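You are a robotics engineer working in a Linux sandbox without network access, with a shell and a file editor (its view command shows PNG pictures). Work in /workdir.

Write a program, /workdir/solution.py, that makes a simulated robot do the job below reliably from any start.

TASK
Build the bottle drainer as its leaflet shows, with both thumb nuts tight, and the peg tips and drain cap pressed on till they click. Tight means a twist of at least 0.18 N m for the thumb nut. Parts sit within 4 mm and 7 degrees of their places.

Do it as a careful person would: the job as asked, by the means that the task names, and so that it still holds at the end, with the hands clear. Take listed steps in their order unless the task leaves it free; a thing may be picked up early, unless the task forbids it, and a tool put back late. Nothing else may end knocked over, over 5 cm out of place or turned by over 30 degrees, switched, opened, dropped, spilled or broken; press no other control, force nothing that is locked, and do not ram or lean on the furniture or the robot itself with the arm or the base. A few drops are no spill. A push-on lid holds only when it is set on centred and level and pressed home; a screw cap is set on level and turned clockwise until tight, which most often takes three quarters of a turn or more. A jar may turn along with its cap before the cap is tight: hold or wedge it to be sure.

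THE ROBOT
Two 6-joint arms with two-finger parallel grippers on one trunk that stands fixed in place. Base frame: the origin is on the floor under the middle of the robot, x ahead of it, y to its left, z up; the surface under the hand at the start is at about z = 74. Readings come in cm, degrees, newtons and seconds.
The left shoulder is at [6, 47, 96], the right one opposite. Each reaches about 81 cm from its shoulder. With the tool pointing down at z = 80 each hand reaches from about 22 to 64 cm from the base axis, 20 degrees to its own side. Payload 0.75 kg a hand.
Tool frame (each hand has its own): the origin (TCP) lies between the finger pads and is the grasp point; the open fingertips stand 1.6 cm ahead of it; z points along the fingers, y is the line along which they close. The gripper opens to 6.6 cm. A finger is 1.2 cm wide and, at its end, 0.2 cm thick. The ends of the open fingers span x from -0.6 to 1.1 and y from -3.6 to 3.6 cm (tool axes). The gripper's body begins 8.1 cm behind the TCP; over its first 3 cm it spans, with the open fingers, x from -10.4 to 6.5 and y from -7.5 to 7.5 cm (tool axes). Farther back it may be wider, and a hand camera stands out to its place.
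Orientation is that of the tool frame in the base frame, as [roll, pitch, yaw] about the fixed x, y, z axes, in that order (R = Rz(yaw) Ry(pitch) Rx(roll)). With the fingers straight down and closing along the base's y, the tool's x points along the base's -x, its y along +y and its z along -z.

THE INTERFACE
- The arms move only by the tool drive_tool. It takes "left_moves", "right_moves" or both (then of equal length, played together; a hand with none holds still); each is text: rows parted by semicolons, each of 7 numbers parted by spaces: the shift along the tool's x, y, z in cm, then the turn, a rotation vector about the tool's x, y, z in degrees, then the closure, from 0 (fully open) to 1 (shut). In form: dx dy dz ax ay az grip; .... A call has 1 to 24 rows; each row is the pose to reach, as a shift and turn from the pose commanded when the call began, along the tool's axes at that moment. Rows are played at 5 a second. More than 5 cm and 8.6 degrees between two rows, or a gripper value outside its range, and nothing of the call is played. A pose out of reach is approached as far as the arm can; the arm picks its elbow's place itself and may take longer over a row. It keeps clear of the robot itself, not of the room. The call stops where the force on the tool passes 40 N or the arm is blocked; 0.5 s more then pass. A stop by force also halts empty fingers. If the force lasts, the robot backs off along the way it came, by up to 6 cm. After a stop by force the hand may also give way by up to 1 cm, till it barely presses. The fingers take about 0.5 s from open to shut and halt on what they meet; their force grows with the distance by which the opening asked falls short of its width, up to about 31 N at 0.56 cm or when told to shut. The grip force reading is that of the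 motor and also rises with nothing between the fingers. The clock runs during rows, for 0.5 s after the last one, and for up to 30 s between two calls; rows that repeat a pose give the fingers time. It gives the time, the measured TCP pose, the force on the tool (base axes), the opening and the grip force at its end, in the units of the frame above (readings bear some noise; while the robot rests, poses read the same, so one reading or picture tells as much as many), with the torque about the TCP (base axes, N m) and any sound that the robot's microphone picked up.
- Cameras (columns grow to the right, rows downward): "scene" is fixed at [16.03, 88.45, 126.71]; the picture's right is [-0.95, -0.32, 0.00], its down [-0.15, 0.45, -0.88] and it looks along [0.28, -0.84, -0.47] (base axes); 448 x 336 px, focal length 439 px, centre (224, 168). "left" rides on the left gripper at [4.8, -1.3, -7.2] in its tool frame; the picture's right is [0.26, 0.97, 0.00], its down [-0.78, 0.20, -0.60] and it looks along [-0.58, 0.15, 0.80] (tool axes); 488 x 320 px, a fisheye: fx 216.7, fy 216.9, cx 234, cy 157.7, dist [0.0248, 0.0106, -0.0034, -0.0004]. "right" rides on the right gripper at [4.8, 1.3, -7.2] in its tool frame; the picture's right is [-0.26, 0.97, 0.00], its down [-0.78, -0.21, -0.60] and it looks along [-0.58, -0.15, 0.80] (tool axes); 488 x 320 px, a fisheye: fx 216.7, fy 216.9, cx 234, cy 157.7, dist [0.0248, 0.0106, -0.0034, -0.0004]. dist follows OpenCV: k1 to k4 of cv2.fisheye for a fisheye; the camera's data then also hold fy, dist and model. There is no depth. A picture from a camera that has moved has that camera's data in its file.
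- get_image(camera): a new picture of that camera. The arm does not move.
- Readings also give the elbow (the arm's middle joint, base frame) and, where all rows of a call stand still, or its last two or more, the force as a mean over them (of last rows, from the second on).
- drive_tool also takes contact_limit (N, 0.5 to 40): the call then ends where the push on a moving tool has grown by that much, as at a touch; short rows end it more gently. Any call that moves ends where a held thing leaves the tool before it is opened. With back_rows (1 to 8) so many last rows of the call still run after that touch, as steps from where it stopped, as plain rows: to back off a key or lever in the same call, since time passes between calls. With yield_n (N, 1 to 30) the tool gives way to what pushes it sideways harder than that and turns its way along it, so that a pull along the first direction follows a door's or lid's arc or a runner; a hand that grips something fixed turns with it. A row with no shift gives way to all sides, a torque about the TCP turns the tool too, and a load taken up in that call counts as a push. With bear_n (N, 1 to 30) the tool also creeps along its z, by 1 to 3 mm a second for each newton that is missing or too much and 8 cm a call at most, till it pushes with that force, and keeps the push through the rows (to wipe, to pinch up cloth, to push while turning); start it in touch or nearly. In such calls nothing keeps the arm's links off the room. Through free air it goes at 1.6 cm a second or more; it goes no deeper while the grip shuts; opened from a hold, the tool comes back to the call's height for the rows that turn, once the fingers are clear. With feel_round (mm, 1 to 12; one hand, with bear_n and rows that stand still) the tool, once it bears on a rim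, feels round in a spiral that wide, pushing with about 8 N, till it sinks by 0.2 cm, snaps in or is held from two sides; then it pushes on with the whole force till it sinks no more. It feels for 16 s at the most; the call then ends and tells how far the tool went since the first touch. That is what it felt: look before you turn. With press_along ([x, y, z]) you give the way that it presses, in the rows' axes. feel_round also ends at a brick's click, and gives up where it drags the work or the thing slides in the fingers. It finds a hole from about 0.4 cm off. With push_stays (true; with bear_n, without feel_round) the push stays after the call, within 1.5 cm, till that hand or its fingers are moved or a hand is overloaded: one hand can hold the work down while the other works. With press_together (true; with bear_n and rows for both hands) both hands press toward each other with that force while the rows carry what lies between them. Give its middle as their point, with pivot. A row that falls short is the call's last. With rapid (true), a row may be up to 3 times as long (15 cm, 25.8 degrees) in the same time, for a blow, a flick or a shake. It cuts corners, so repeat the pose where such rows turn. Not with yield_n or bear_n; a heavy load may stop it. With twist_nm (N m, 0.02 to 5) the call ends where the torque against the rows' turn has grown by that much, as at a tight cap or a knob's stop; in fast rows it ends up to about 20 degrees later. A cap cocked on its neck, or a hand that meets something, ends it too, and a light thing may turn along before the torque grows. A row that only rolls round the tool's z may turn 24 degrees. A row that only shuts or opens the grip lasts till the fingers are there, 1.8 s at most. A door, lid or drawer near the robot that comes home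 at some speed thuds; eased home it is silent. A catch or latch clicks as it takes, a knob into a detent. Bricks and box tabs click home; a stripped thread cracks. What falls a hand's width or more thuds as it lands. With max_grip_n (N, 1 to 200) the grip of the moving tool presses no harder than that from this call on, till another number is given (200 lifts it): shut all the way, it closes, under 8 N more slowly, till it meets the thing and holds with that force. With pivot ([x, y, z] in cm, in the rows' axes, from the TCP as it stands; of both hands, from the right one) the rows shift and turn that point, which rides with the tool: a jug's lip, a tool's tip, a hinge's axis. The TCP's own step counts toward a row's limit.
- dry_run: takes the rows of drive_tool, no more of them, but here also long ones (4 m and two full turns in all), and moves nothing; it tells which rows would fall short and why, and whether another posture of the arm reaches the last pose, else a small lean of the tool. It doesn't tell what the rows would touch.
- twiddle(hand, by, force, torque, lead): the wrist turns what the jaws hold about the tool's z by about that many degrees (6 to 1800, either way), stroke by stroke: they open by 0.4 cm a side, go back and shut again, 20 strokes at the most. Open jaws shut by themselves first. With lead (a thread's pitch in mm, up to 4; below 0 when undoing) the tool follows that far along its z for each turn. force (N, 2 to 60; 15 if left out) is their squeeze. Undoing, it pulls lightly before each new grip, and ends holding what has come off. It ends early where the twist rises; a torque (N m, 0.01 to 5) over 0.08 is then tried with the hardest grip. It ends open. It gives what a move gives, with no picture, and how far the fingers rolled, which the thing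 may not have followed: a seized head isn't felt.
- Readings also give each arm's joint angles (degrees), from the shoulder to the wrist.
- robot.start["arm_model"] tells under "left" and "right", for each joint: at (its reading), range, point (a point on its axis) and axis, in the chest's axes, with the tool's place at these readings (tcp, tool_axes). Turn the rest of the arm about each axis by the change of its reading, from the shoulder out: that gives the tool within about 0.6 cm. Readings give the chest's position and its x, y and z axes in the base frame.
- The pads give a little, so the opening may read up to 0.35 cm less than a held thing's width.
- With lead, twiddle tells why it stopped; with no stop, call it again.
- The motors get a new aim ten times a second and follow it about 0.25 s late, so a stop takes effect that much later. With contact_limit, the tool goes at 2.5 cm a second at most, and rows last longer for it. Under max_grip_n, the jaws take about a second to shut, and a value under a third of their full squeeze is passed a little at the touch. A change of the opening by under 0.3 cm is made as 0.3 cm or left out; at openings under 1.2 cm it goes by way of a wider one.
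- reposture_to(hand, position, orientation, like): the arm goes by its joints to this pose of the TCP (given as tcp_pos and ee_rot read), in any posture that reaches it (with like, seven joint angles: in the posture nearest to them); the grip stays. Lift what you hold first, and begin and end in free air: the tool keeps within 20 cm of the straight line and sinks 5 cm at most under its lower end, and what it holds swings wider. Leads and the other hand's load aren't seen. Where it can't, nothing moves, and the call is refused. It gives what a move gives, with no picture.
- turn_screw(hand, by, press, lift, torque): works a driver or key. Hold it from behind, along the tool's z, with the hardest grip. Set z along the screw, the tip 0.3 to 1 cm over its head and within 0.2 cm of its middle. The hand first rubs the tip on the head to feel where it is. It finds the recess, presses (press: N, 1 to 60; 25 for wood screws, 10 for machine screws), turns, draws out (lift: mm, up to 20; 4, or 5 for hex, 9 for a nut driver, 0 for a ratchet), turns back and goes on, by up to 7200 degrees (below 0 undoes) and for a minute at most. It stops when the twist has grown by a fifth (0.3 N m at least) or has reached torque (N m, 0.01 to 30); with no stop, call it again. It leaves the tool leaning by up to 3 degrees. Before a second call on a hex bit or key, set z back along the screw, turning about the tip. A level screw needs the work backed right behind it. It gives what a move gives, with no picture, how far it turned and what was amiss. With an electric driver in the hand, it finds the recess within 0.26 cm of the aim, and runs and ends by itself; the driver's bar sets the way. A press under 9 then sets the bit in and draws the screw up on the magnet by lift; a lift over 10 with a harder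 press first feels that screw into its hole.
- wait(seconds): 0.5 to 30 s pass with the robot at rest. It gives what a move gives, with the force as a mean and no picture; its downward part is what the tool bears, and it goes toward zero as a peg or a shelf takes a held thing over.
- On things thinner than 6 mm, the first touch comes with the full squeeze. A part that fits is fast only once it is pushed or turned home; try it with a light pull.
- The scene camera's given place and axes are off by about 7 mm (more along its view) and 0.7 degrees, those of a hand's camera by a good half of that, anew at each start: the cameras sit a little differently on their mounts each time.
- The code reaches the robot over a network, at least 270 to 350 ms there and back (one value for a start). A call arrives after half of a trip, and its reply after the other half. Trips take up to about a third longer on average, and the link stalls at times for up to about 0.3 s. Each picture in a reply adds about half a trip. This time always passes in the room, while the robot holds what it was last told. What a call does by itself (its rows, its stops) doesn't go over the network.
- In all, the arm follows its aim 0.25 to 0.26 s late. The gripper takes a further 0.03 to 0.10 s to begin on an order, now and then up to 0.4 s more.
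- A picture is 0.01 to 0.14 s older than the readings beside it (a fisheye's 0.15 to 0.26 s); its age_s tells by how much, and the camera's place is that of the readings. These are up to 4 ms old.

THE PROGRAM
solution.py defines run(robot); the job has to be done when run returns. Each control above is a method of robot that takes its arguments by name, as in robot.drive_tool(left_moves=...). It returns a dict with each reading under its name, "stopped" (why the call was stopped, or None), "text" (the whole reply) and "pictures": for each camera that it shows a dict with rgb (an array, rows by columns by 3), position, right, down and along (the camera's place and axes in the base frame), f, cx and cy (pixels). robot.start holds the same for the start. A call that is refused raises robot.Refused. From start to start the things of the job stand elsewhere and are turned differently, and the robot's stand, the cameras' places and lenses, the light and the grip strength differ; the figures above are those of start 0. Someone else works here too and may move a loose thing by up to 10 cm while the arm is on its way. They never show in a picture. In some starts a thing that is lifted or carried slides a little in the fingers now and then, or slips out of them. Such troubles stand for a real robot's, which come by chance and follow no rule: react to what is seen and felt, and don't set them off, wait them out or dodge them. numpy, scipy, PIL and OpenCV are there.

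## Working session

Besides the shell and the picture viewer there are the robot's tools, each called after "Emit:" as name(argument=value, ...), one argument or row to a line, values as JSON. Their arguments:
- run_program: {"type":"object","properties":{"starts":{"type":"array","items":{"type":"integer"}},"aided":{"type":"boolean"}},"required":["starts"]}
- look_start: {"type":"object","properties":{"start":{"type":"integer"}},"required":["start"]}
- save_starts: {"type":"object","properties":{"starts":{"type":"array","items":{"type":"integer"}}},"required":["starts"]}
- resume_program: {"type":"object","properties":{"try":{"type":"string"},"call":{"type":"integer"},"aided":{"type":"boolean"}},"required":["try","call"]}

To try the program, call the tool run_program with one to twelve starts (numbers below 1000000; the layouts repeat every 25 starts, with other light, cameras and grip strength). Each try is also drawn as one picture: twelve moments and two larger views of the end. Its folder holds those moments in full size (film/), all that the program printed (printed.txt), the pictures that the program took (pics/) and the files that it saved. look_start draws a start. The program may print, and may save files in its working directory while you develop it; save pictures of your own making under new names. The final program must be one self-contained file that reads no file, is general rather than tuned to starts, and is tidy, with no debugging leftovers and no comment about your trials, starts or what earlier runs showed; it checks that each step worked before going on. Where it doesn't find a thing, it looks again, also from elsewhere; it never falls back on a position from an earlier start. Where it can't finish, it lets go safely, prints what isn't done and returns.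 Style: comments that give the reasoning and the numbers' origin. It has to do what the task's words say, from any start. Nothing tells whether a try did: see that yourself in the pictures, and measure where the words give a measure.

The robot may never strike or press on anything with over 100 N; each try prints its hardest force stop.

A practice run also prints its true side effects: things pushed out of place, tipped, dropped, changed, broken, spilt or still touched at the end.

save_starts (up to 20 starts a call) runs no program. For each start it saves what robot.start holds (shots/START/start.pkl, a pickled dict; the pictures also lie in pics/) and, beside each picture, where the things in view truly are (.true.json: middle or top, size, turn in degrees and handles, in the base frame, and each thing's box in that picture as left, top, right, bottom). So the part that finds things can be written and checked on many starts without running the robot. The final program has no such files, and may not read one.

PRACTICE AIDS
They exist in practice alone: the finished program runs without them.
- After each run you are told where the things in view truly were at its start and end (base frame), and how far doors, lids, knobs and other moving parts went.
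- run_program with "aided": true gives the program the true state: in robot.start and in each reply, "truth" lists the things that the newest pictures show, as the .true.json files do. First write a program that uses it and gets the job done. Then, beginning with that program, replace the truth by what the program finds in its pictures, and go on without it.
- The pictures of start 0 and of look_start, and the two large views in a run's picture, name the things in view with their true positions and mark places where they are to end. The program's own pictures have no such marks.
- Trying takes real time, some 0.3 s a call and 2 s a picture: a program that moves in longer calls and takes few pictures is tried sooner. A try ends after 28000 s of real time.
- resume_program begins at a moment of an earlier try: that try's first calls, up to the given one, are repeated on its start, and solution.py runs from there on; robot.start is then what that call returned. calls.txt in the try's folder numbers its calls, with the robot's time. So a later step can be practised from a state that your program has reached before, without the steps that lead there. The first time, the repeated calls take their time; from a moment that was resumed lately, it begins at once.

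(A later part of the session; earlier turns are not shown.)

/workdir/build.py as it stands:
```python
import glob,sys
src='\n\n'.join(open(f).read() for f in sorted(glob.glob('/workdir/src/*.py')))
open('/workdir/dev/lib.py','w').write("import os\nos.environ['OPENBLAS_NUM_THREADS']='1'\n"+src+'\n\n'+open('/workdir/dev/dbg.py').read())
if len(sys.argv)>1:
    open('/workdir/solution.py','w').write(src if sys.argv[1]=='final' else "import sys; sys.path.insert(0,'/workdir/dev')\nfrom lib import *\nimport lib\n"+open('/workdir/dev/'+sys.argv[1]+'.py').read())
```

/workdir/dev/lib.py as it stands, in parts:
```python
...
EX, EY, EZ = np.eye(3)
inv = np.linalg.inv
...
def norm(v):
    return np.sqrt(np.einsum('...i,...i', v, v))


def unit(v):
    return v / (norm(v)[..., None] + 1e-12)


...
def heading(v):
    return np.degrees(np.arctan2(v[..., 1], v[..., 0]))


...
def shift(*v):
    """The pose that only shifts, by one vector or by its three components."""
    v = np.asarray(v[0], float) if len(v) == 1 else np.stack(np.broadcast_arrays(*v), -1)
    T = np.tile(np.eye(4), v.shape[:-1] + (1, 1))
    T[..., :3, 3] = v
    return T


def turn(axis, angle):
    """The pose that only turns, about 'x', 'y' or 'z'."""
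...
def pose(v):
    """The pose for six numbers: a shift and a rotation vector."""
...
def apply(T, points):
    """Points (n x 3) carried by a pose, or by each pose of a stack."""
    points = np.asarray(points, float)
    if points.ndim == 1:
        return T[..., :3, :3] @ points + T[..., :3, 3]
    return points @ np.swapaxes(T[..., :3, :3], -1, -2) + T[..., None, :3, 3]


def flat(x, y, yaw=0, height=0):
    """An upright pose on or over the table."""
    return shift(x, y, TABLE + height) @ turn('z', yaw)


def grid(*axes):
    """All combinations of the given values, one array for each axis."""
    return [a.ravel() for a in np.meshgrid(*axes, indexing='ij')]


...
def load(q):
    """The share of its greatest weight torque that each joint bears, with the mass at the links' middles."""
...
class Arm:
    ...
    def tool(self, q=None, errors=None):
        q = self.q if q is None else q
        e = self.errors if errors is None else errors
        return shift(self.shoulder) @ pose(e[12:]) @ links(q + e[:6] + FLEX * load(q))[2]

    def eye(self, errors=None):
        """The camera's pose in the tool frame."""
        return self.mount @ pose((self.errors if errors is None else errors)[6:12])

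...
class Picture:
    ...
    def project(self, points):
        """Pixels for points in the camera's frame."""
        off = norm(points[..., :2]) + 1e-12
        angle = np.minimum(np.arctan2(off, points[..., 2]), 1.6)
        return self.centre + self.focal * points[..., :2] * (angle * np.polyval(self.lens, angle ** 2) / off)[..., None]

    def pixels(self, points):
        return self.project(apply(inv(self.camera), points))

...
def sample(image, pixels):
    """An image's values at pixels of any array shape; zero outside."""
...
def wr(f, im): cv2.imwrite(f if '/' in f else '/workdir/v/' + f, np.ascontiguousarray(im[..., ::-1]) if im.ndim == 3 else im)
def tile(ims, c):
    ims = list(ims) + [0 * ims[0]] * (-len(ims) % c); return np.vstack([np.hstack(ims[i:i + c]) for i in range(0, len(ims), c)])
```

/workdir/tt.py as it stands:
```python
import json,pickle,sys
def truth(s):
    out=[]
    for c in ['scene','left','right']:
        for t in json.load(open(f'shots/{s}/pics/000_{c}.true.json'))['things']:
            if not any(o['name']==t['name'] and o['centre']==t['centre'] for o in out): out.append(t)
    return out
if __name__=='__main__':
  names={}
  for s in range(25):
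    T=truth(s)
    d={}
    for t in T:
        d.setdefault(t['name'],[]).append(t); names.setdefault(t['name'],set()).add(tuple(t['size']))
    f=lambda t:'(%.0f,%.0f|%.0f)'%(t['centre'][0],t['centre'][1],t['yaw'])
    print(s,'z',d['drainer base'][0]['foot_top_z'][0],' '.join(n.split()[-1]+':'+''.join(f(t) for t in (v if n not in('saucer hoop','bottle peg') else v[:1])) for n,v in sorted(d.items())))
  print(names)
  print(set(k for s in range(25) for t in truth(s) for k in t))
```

View /workdir/v/a.png

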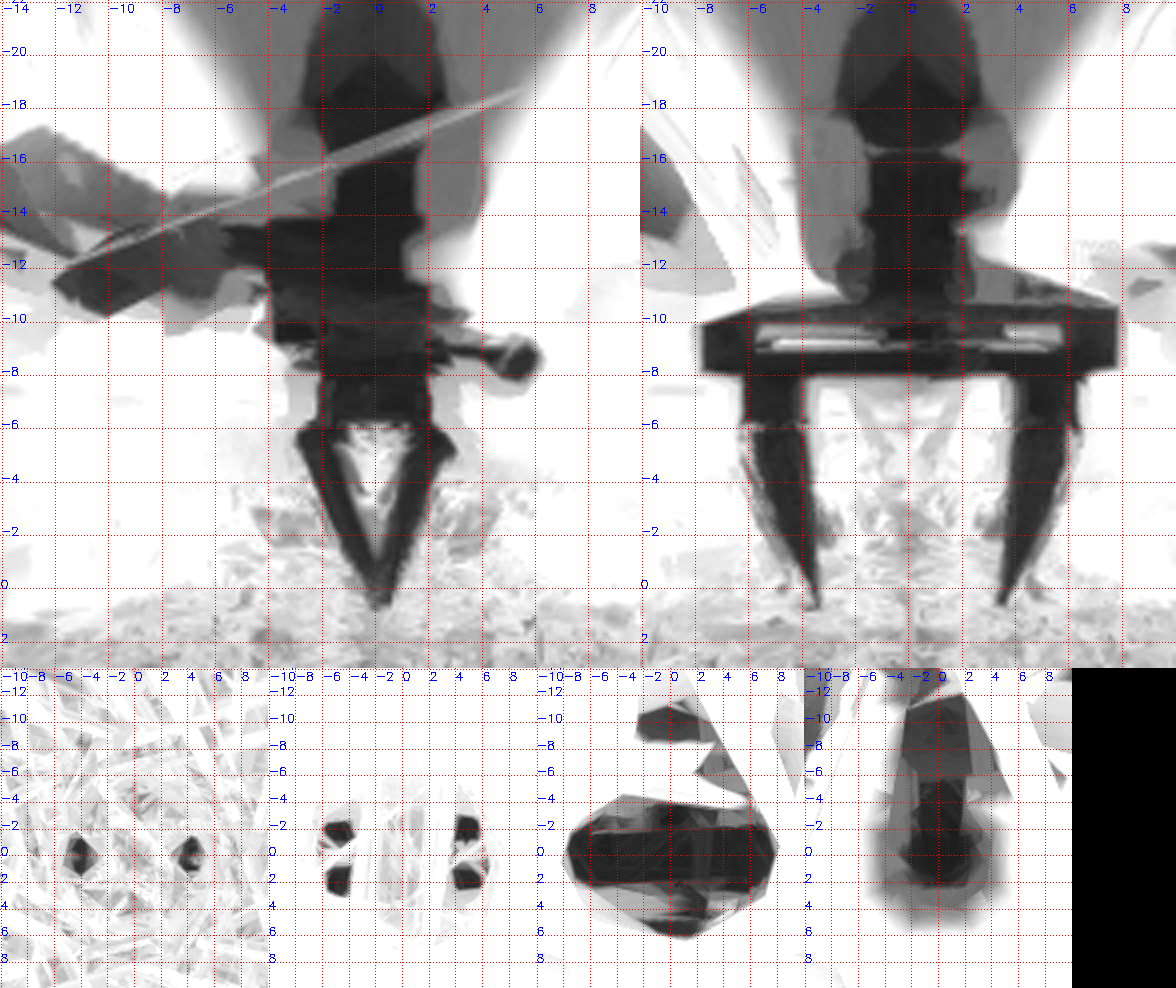

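```bash
cd /workdir; cat > t9.py <<'E'
import sys; sys.path.insert(0,'dev')
from lib import *
FINGER=np.array([[1.0,.3,0,.2],[-2,1.5,.2,1.8],[-5.5,3.1,.5,2.8],[-8,2.1,.6,3.0]])
ims=[]
for s,k in [(4,5),(4,-4),(4,-3),(2,25),(3,25),(7,5)]:
    arms,pics,S,st=pickle.load(open(f'runs/007_start{s}/data.pkl','rb')); p=pics[k]
    im=cv2.resize((255*(p.rgb/255.)**.6).astype(np.uint8),None,fx=1.5,fy=1.5,interpolation=cv2.INTER_CUBIC)
    for sg in(-1,1):
        V=np.array([[[sx*x,sg*(p.width/2+(y1 if o else y0)),z] for sx,o in[(1,0),(1,1),(-1,1),(-1,0)]] for z,x,y0,y1 in FINGER])
        for a,b in [(V[i,j],V[i+1,j]) for i in range(3) for j in range(4)]+[(V[i,j],V[i,j-1]) for i in range(3) for j in range(4)]:
            uv=p.project(apply(inv(p.arm.eye()),np.linspace(a,b,8))); cv2.polylines(im,[np.int32(((uv+.5)*1.5-.5)*16)],False,(255,0,0),1,cv2.LINE_AA,4)
    ims.append(im); print(p.arm.eye()[:3,3])
wr('a.png',tile(ims,2))
ims=[]
for s in range(12):
    arms,pics,S,st=pickle.load(open(f'runs/007_start{s}/data.pkl','rb'))
    x,y=np.mgrid[85:15:-.27,70:-65:-.27]; P=np.dstack([x,y,0*x+74.8]); V=[]
    for p in pics:
        if p.tag not in('first','survey'): continue
        p.camera=p.arm.tool(p.q)@p.arm.eye(); m=np.zeros((320,488),np.uint8); cv2.circle(m,(234,158),245,1,-1)
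        for sg in(-1,1):
            W=np.array([[[sx*x_,sg*(p.width/2+(y1 if o else y0)),z] for sx,o in[(1,0),(1,1),(-1,1),(-1,0)]] for z,x_,y0,y1 in FINGER]).reshape(-1,3)
            cv2.fillConvexPoly(m,cv2.convexHull(np.int32(p.project(apply(inv(p.arm.eye()),W)))),0)
        m=cv2.erode(m,np.ones((9,9))); uv=p.pixels(P); d=unit(P-p.camera[:3,3])
        v=sample(p.rgb,uv).astype(np.float32); v[(sample(m.astype(np.float32),uv)<.99)|(d[...,2]>-.62)]=np.nan; V.append(v)
    V=np.sort(V,0); n=np.isfinite(V).sum(0); ims.append(np.nan_to_num(np.take_along_axis(V,(n*.55).astype(int)[None],0)[0]).astype(np.uint8))
wr('b.png',tile(ims,3))
E
python t9.py
```

```text
[ 3.81 -0.65 -5.91]
[ 3.81 -0.65 -5.91]
[ 3.81 -0.65 -5.91]
[ 4.75  1.3  -7.09]
[ 4.54  1.25 -7.35]
[ 5.05 -1.4  -7.77]
```

View /workdir/v/a.png

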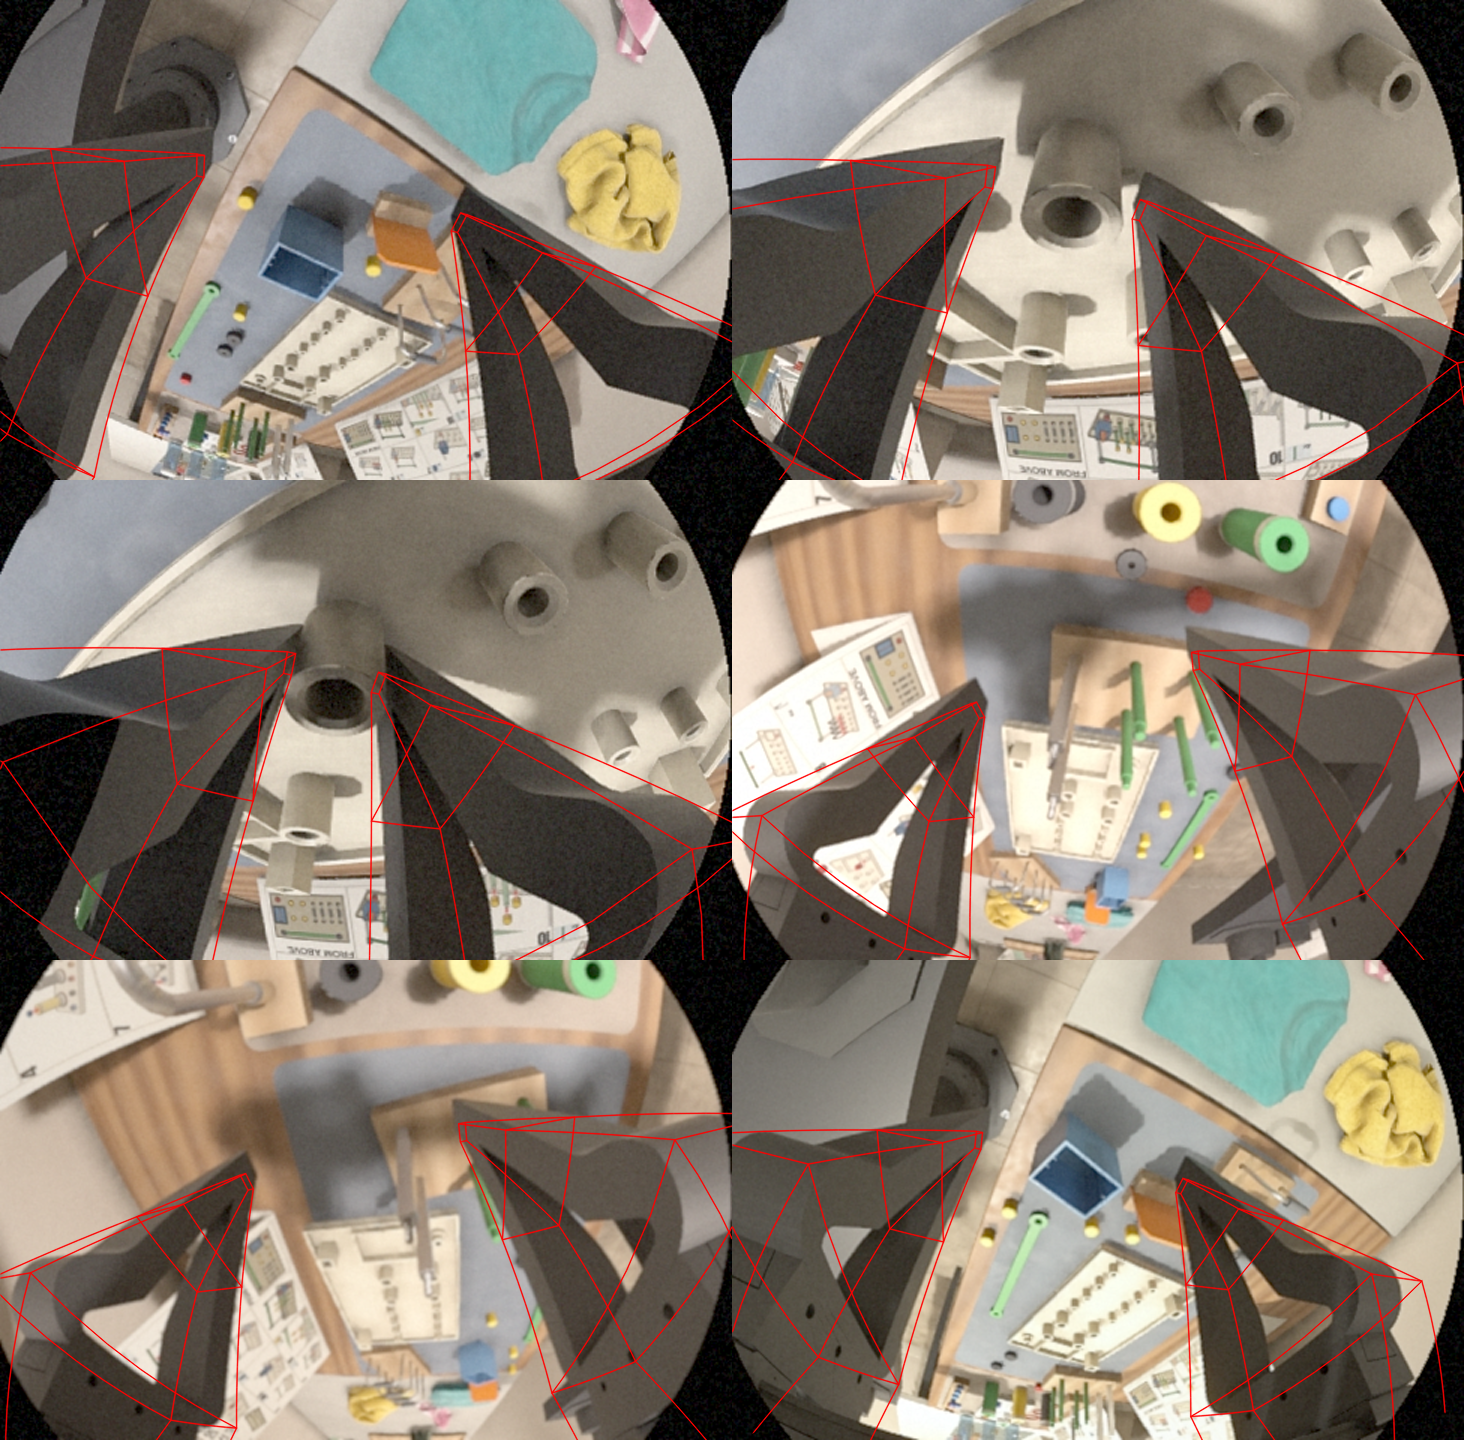

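View /workdir/v/b.png

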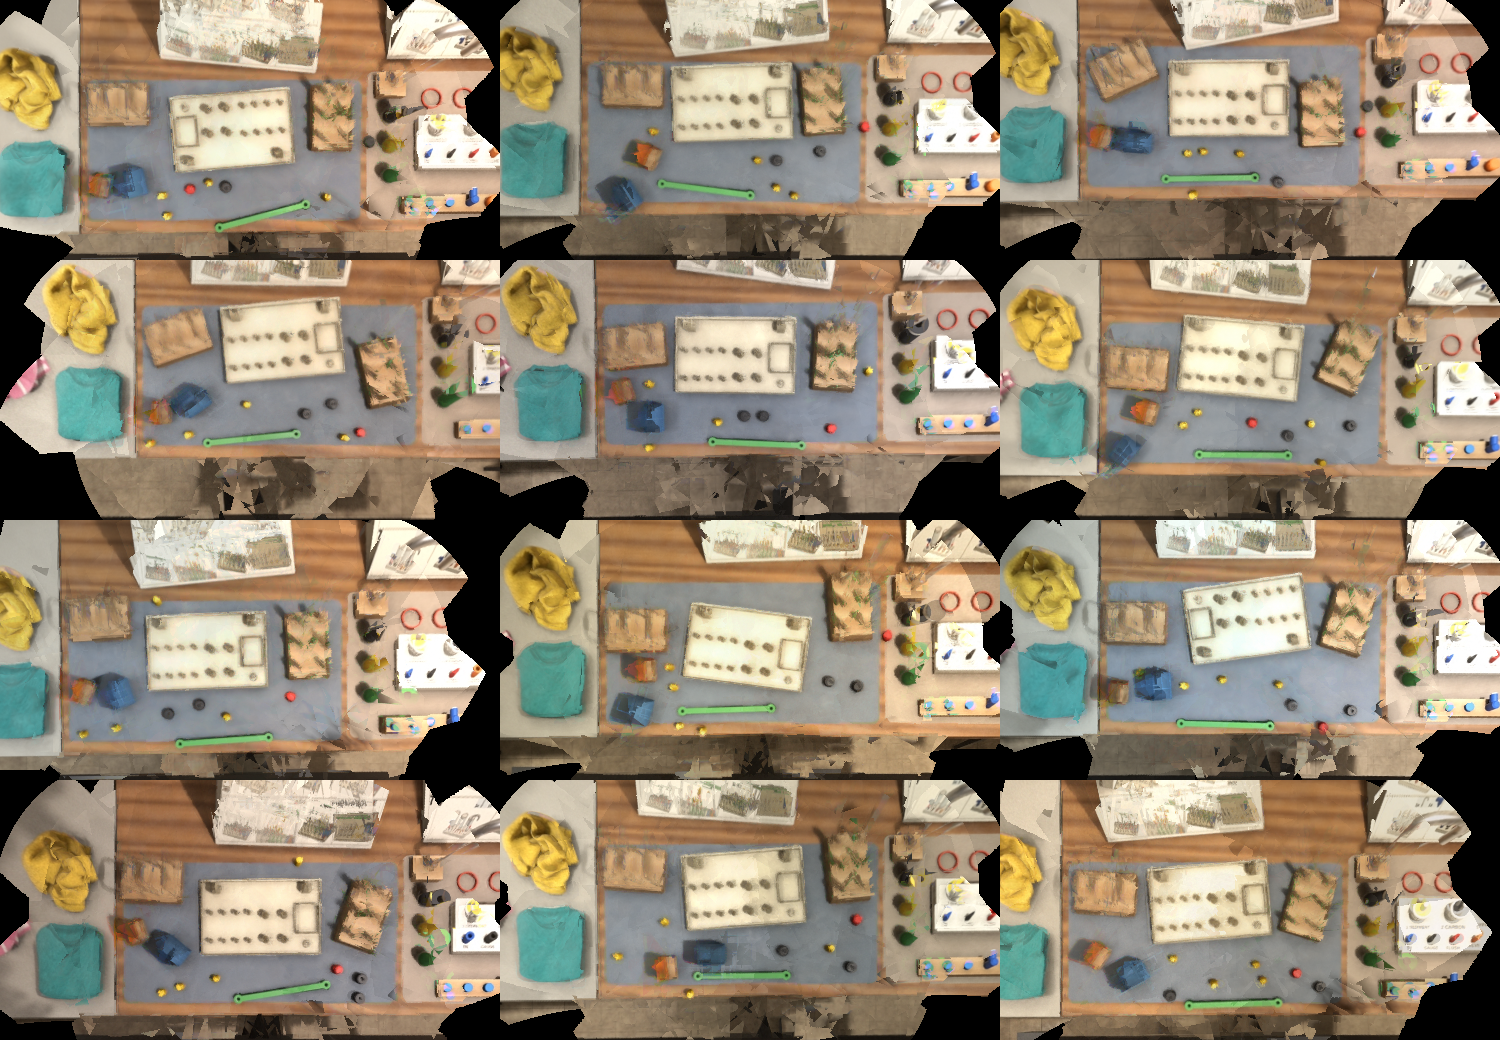

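```bash
cd /workdir; cat > src/d_shapes.py <<'E'
# ---------------------------------------------------------------- shapes

def block(half_x, half_y, low, high, at=np.eye(4)):
    return at @ shift(0, 0, (low + high) / 2), (half_x, half_y, (high - low) / 2), False


def rod(radius, low, high, at=np.eye(4)):
    return at @ shift(0, 0, (low + high) / 2), (radius, radius, (high - low) / 2), True


class Solid:
    """A union of blocks and rods, each given by its pose, its half sizes and whether it is round."""

    def __init__(self, pieces):
        self.pieces = list(pieces)
        self.frames, self.halves, self.round = map(np.array, zip(*self.pieces))
        self.back = inv(self.frames)

    def at(self, T):
        """The pieces, moved to a pose."""
        return [(T @ frame, half, is_round) for frame, half, is_round in self.pieces]

    def distance(self, points, far=6.0):
        """Distance of points from the surface, below zero inside; anything beyond far is given as far."""
        shape, points = points.shape[:-1], points.reshape(-1, 3)
        nearest = np.full(len(points), far)
        x, y, z = points.T.copy()
        for frame, back, half, is_round in zip(self.frames, self.back, self.halves, self.round):
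            mid, reach = frame[:3, 3], abs(frame[:3, :3]) @ half + far
            near = np.flatnonzero(z < mid[2] + reach[2])
            near = near[(abs(x[near] - mid[0]) < reach[0]) & (abs(y[near] - mid[1]) < reach[1])]
            if len(near):
                local = abs(apply(back, points[near]))
                out = np.c_[norm(local[:, :2]), local[:, 2]] - half[1:] if is_round else local - half
                nearest[near] = np.minimum(nearest[near], norm(np.maximum(out, 0)) + np.minimum(out.max(1), 0))
        return nearest.reshape(shape)

    def hides(self, points, eye, margin=0.0):
        """Whether the solid, swollen by a margin, lies between each point and the eye."""
        start = apply(self.back, points)
        ray = apply(self.back, np.atleast_2d(eye)) - start + 1e-9
        half = self.halves[:, None] + margin
        middle, span = -start / ray, abs(half / ray)
        s, r = start[self.round, :, :2], ray[self.round, :, :2]
        closest = -(s * r).sum(-1) / (r * r).sum(-1)
        depth = half[self.round, :, 0] ** 2 - ((s + closest[..., None] * r) ** 2).sum(-1)
        middle[self.round, :, :2] = closest[..., None]
        span[self.round, :, :2] = (np.sign(depth) * np.sqrt(abs(depth)) / norm(r))[..., None]
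        return (np.maximum((middle - span).max(-1), 0) < np.minimum((middle + span).min(-1), 1)).any(0)

    def edges(self, eye, step):
        """Visible edge points, step apart (place, direction, way out), and which of them lie on the outline."""
        found = []
        for frame, back, half, is_round in zip(self.frames, self.back, self.halves, self.round):
            view = apply(back, eye)
            lines = []
            if is_round:
                ring = turn('z', np.linspace(0, 360, max(int(6.3 * half[0] / step), 8), endpoint=False))
                out, along = ring[:, :3, 0], ring[:, :3, 1]
                lines += [(half[0] * out + end * half[2] * EZ, along, out + end * EZ) for end in (-1, 1)]
                if norm(view[:2]) > half[0]:
                    graze = np.degrees(np.arccos(half[0] / norm(view[:2])))
                    for out in turn('z', heading(view) + np.array([-graze, graze]))[:, :3, 0]:
                        lines.append((half[0] * out + steps(half[2], step)[:, None] * EZ, EZ, out))
            else:
                for k, along in enumerate(np.eye(3)):
                    for a, b in zip(*grid((-1, 1), (-1, 1))):
                        out = np.roll([0, a, b], k)
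                        lines.append((half * out + steps(half[k], step)[:, None] * along, along, out))
            edges = np.concatenate([np.stack(np.broadcast_arrays(*line), 1) for line in lines]) @ frame[:3, :3].T
            edges[:, 0] += frame[:3, 3]
            found.append(edges)
        edges = np.concatenate(found)
        edges = edges[~self.hides(edges[:, 0] + 0.01 * edges[:, 2], eye)]
        sight = unit(edges[:, 0] - eye)
        beside = unit(np.cross(sight, edges[:, 1]))
        edges[:, 2] = beside * np.sign((beside * edges[:, 2]).sum(1))[:, None]
        beside = edges[:, 0] + 0.03 * edges[:, 2]
        return edges, ~self.hides(beside + 40 * unit(beside - eye), eye)


def steps(half, step):
    """Evenly spread places between -half and half, about step apart and clear of the ends."""
    count = max(round(2 * half / step), 2)
    return (np.arange(count) * 2 + 1 - count) * half / count


# A finger, in sections from its tip back: z, half its width, and its inner and outer face beyond the opening.
FINGER = np.array([[1.6, 0.55, 0, 0.25], [-2, 1.8, 0.2, 1.9], [-5.5, 3.1, 0.5, 2.8], [-8, 2.1, 0.6, 3.0]])


def free_pixels(picture):
    """1 where the picture shows the room, 0 on the camera's own fingers and outside the lens's circle."""
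    free = cv2.circle(np.zeros(picture.rgb.shape[:2], np.uint8), picture.centre.astype(int), 245, 1, -1)
    for side in (-1, 1):
        corners = [(x, side * (picture.width / 2 + y), z) for z, half, *faces in FINGER
                   for x in (-half, half) for y in faces]
        outline = cv2.convexHull(np.int32(picture.project(apply(inv(picture.arm.eye()), corners))))
        cv2.fillConvexPoly(free, outline, 0)
    return cv2.erode(free, np.ones((7, 7)), borderValue=0).astype(np.float32)
E
cat >> dev/dbg.py <<'E'
def load_data(run):
    arms, pics, S, st = pickle.load(open(f'/workdir/runs/{run}/data.pkl', 'rb'))
    for p in pics: p.camera = p.arm.tool(p.q) @ p.arm.eye(); p.free = free_pixels(p)
    return arms, pics, S, st
def gam(im, g=.7): return (255 * (im / 255.) ** g).astype(np.uint8)
def crop(p, P, half, size=300, items=(), up=EZ):
    """pinhole close-up of world point P (half = half width in cm), with edges of (solid, T) drawn"""
    e = p.camera[:3, 3]; z = unit(P - e); x = unit(np.cross(z, up)); y = np.cross(z, x); d = norm(P - e)
    v, u = (np.mgrid[:size, :size] + .5) / size * 2 * half - half
    uv = p.pixels(P + u[..., None] * x + v[..., None] * y).astype(np.float32)
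    im = gam(cv2.remap(p.rgb, uv, None, cv2.INTER_CUBIC))
    for solid, T in items:
        E, o = solid.edges(apply(inv(T), e), half / size * 16); W = apply(T, E[:, 0]) - e
        for w, oo in zip(W, o):
            c = (np.array([w @ x, w @ y]) / (w @ z) * d + half) / (2 * half) * size - .5
            if abs(c).max() < 2000: cv2.circle(im, tuple(np.int32(c * 16)), 12, (255, 0, 255) if oo else (0, 255, 255), -1, cv2.LINE_AA, 4)
    return im
E
python build.py; cat > t9.py <<'E'
import sys; sys.path.insert(0,'dev')
from lib import *
import tt
out={}
for s in range(12):
    arms,pics,S,st=load_data(f'007_start{s}'); tr=tt.truth(s); b=[t for t in tr if t['name']=='drainer base'][0]; M=flat(*st[0])@inv(flat(*b['centre'][:2],b['yaw']))
    for t in tr+[dict(name='mat',centre=[b['centre'][0]-12,b['centre'][1],74]),dict(name='rack',centre=np.r_[np.mean([t['centre'][:2] for t in tr if t['name']=='bottle peg'],0),76.5])]:
        P=apply(M,t['centre'])
        for p in pics:
            if p.tag in('first','survey') and norm(P-p.camera[:3,3])<42 and sample(p.free,p.pixels(P))>.99: out.setdefault(t['name'],[]).append(sample(p.rgb,p.pixels(P)))
for n,v in out.items():
    h=cv2.cvtColor(np.float32([v])/255,cv2.COLOR_RGB2HSV)[0]; print(n,len(v),*[np.percentile(h[:,k],[5,20,50,80,95]) for k in range(3)])
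arms,pics,S,st=load_data('007_start11'); pics=[p for p in pics if p.arm.side=='right']
ims=[]
for z in (2.5,8,10,12,14,18,20,22):
    x,y=np.mgrid[75:20:-.13,-2:-50:-.13]; P=np.dstack([x,y,0*x+74+z]); V=[]
    for p in pics:
        uv=p.pixels(P); d=unit(P-p.camera[:3,3]); v=sample(p.rgb,uv).astype(np.float32); v[(sample(p.free,uv)<.99)|(d[...,2]>-.3)]=np.nan; V.append(v)
    ims.append(np.nan_to_num(np.nanmean(V,0)).astype(np.uint8))
wr('a.png',tile(ims,4))
E
python t9.py 2>/dev/null
```

```text
drainer base 188 [33.17 35.38 38.53 42.08 58.44] [0.11 0.25 0.34 0.4  0.46] [0.32 0.41 0.52 0.7  0.93]
saucer hoop 371 [ 26.23  29.62  31.94  34.84 168.  ] [0.04 0.2  0.39 0.44 0.49] [0.34 0.47 0.67 0.81 0.89]
bottle peg 548 [ 72.32  84.75  95.76 103.44 110.  ] [0.42 0.47 0.5  0.53 0.57] [0.22 0.28 0.35 0.45 0.53]
square post 226 [25.   27.91 30.43 32.73 36.27] [0.2  0.3  0.37 0.44 0.48] [0.36 0.47 0.6  0.69 0.75]
cross bar 119 [ 98.7  105.47 111.04 115.07 120.07] [0.2  0.34 0.42 0.46 0.49] [0.29 0.64 0.75 0.84 0.95]
cutlery box 96 [205.78 208.7  211.53 214.   217.07] [0.33 0.42 0.5  0.62 0.81] [0.12 0.18 0.3  0.49 0.71]
cutlery divider 116 [20.8  22.02 23.76 25.86 26.75] [0.67 0.71 0.81 0.86 0.88] [0.41 0.52 0.72 0.89 0.97]
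peg tip 242 [41.84 45.35 51.4  58.6  60.  ] [0.42 0.5  0.59 0.77 0.87] [0.46 0.79 0.95 1.   1.  ]
mat 213 [ 30. 120. 210. 226. 257.] [0.02 0.03 0.06 0.1  0.17] [0.21 0.39 0.53 0.6  0.65]
rack 134 [30.   31.28 33.33 44.02 93.61] [0.32 0.36 0.4  0.47 0.52] [0.26 0.44 0.81 0.95 1.  ]
```

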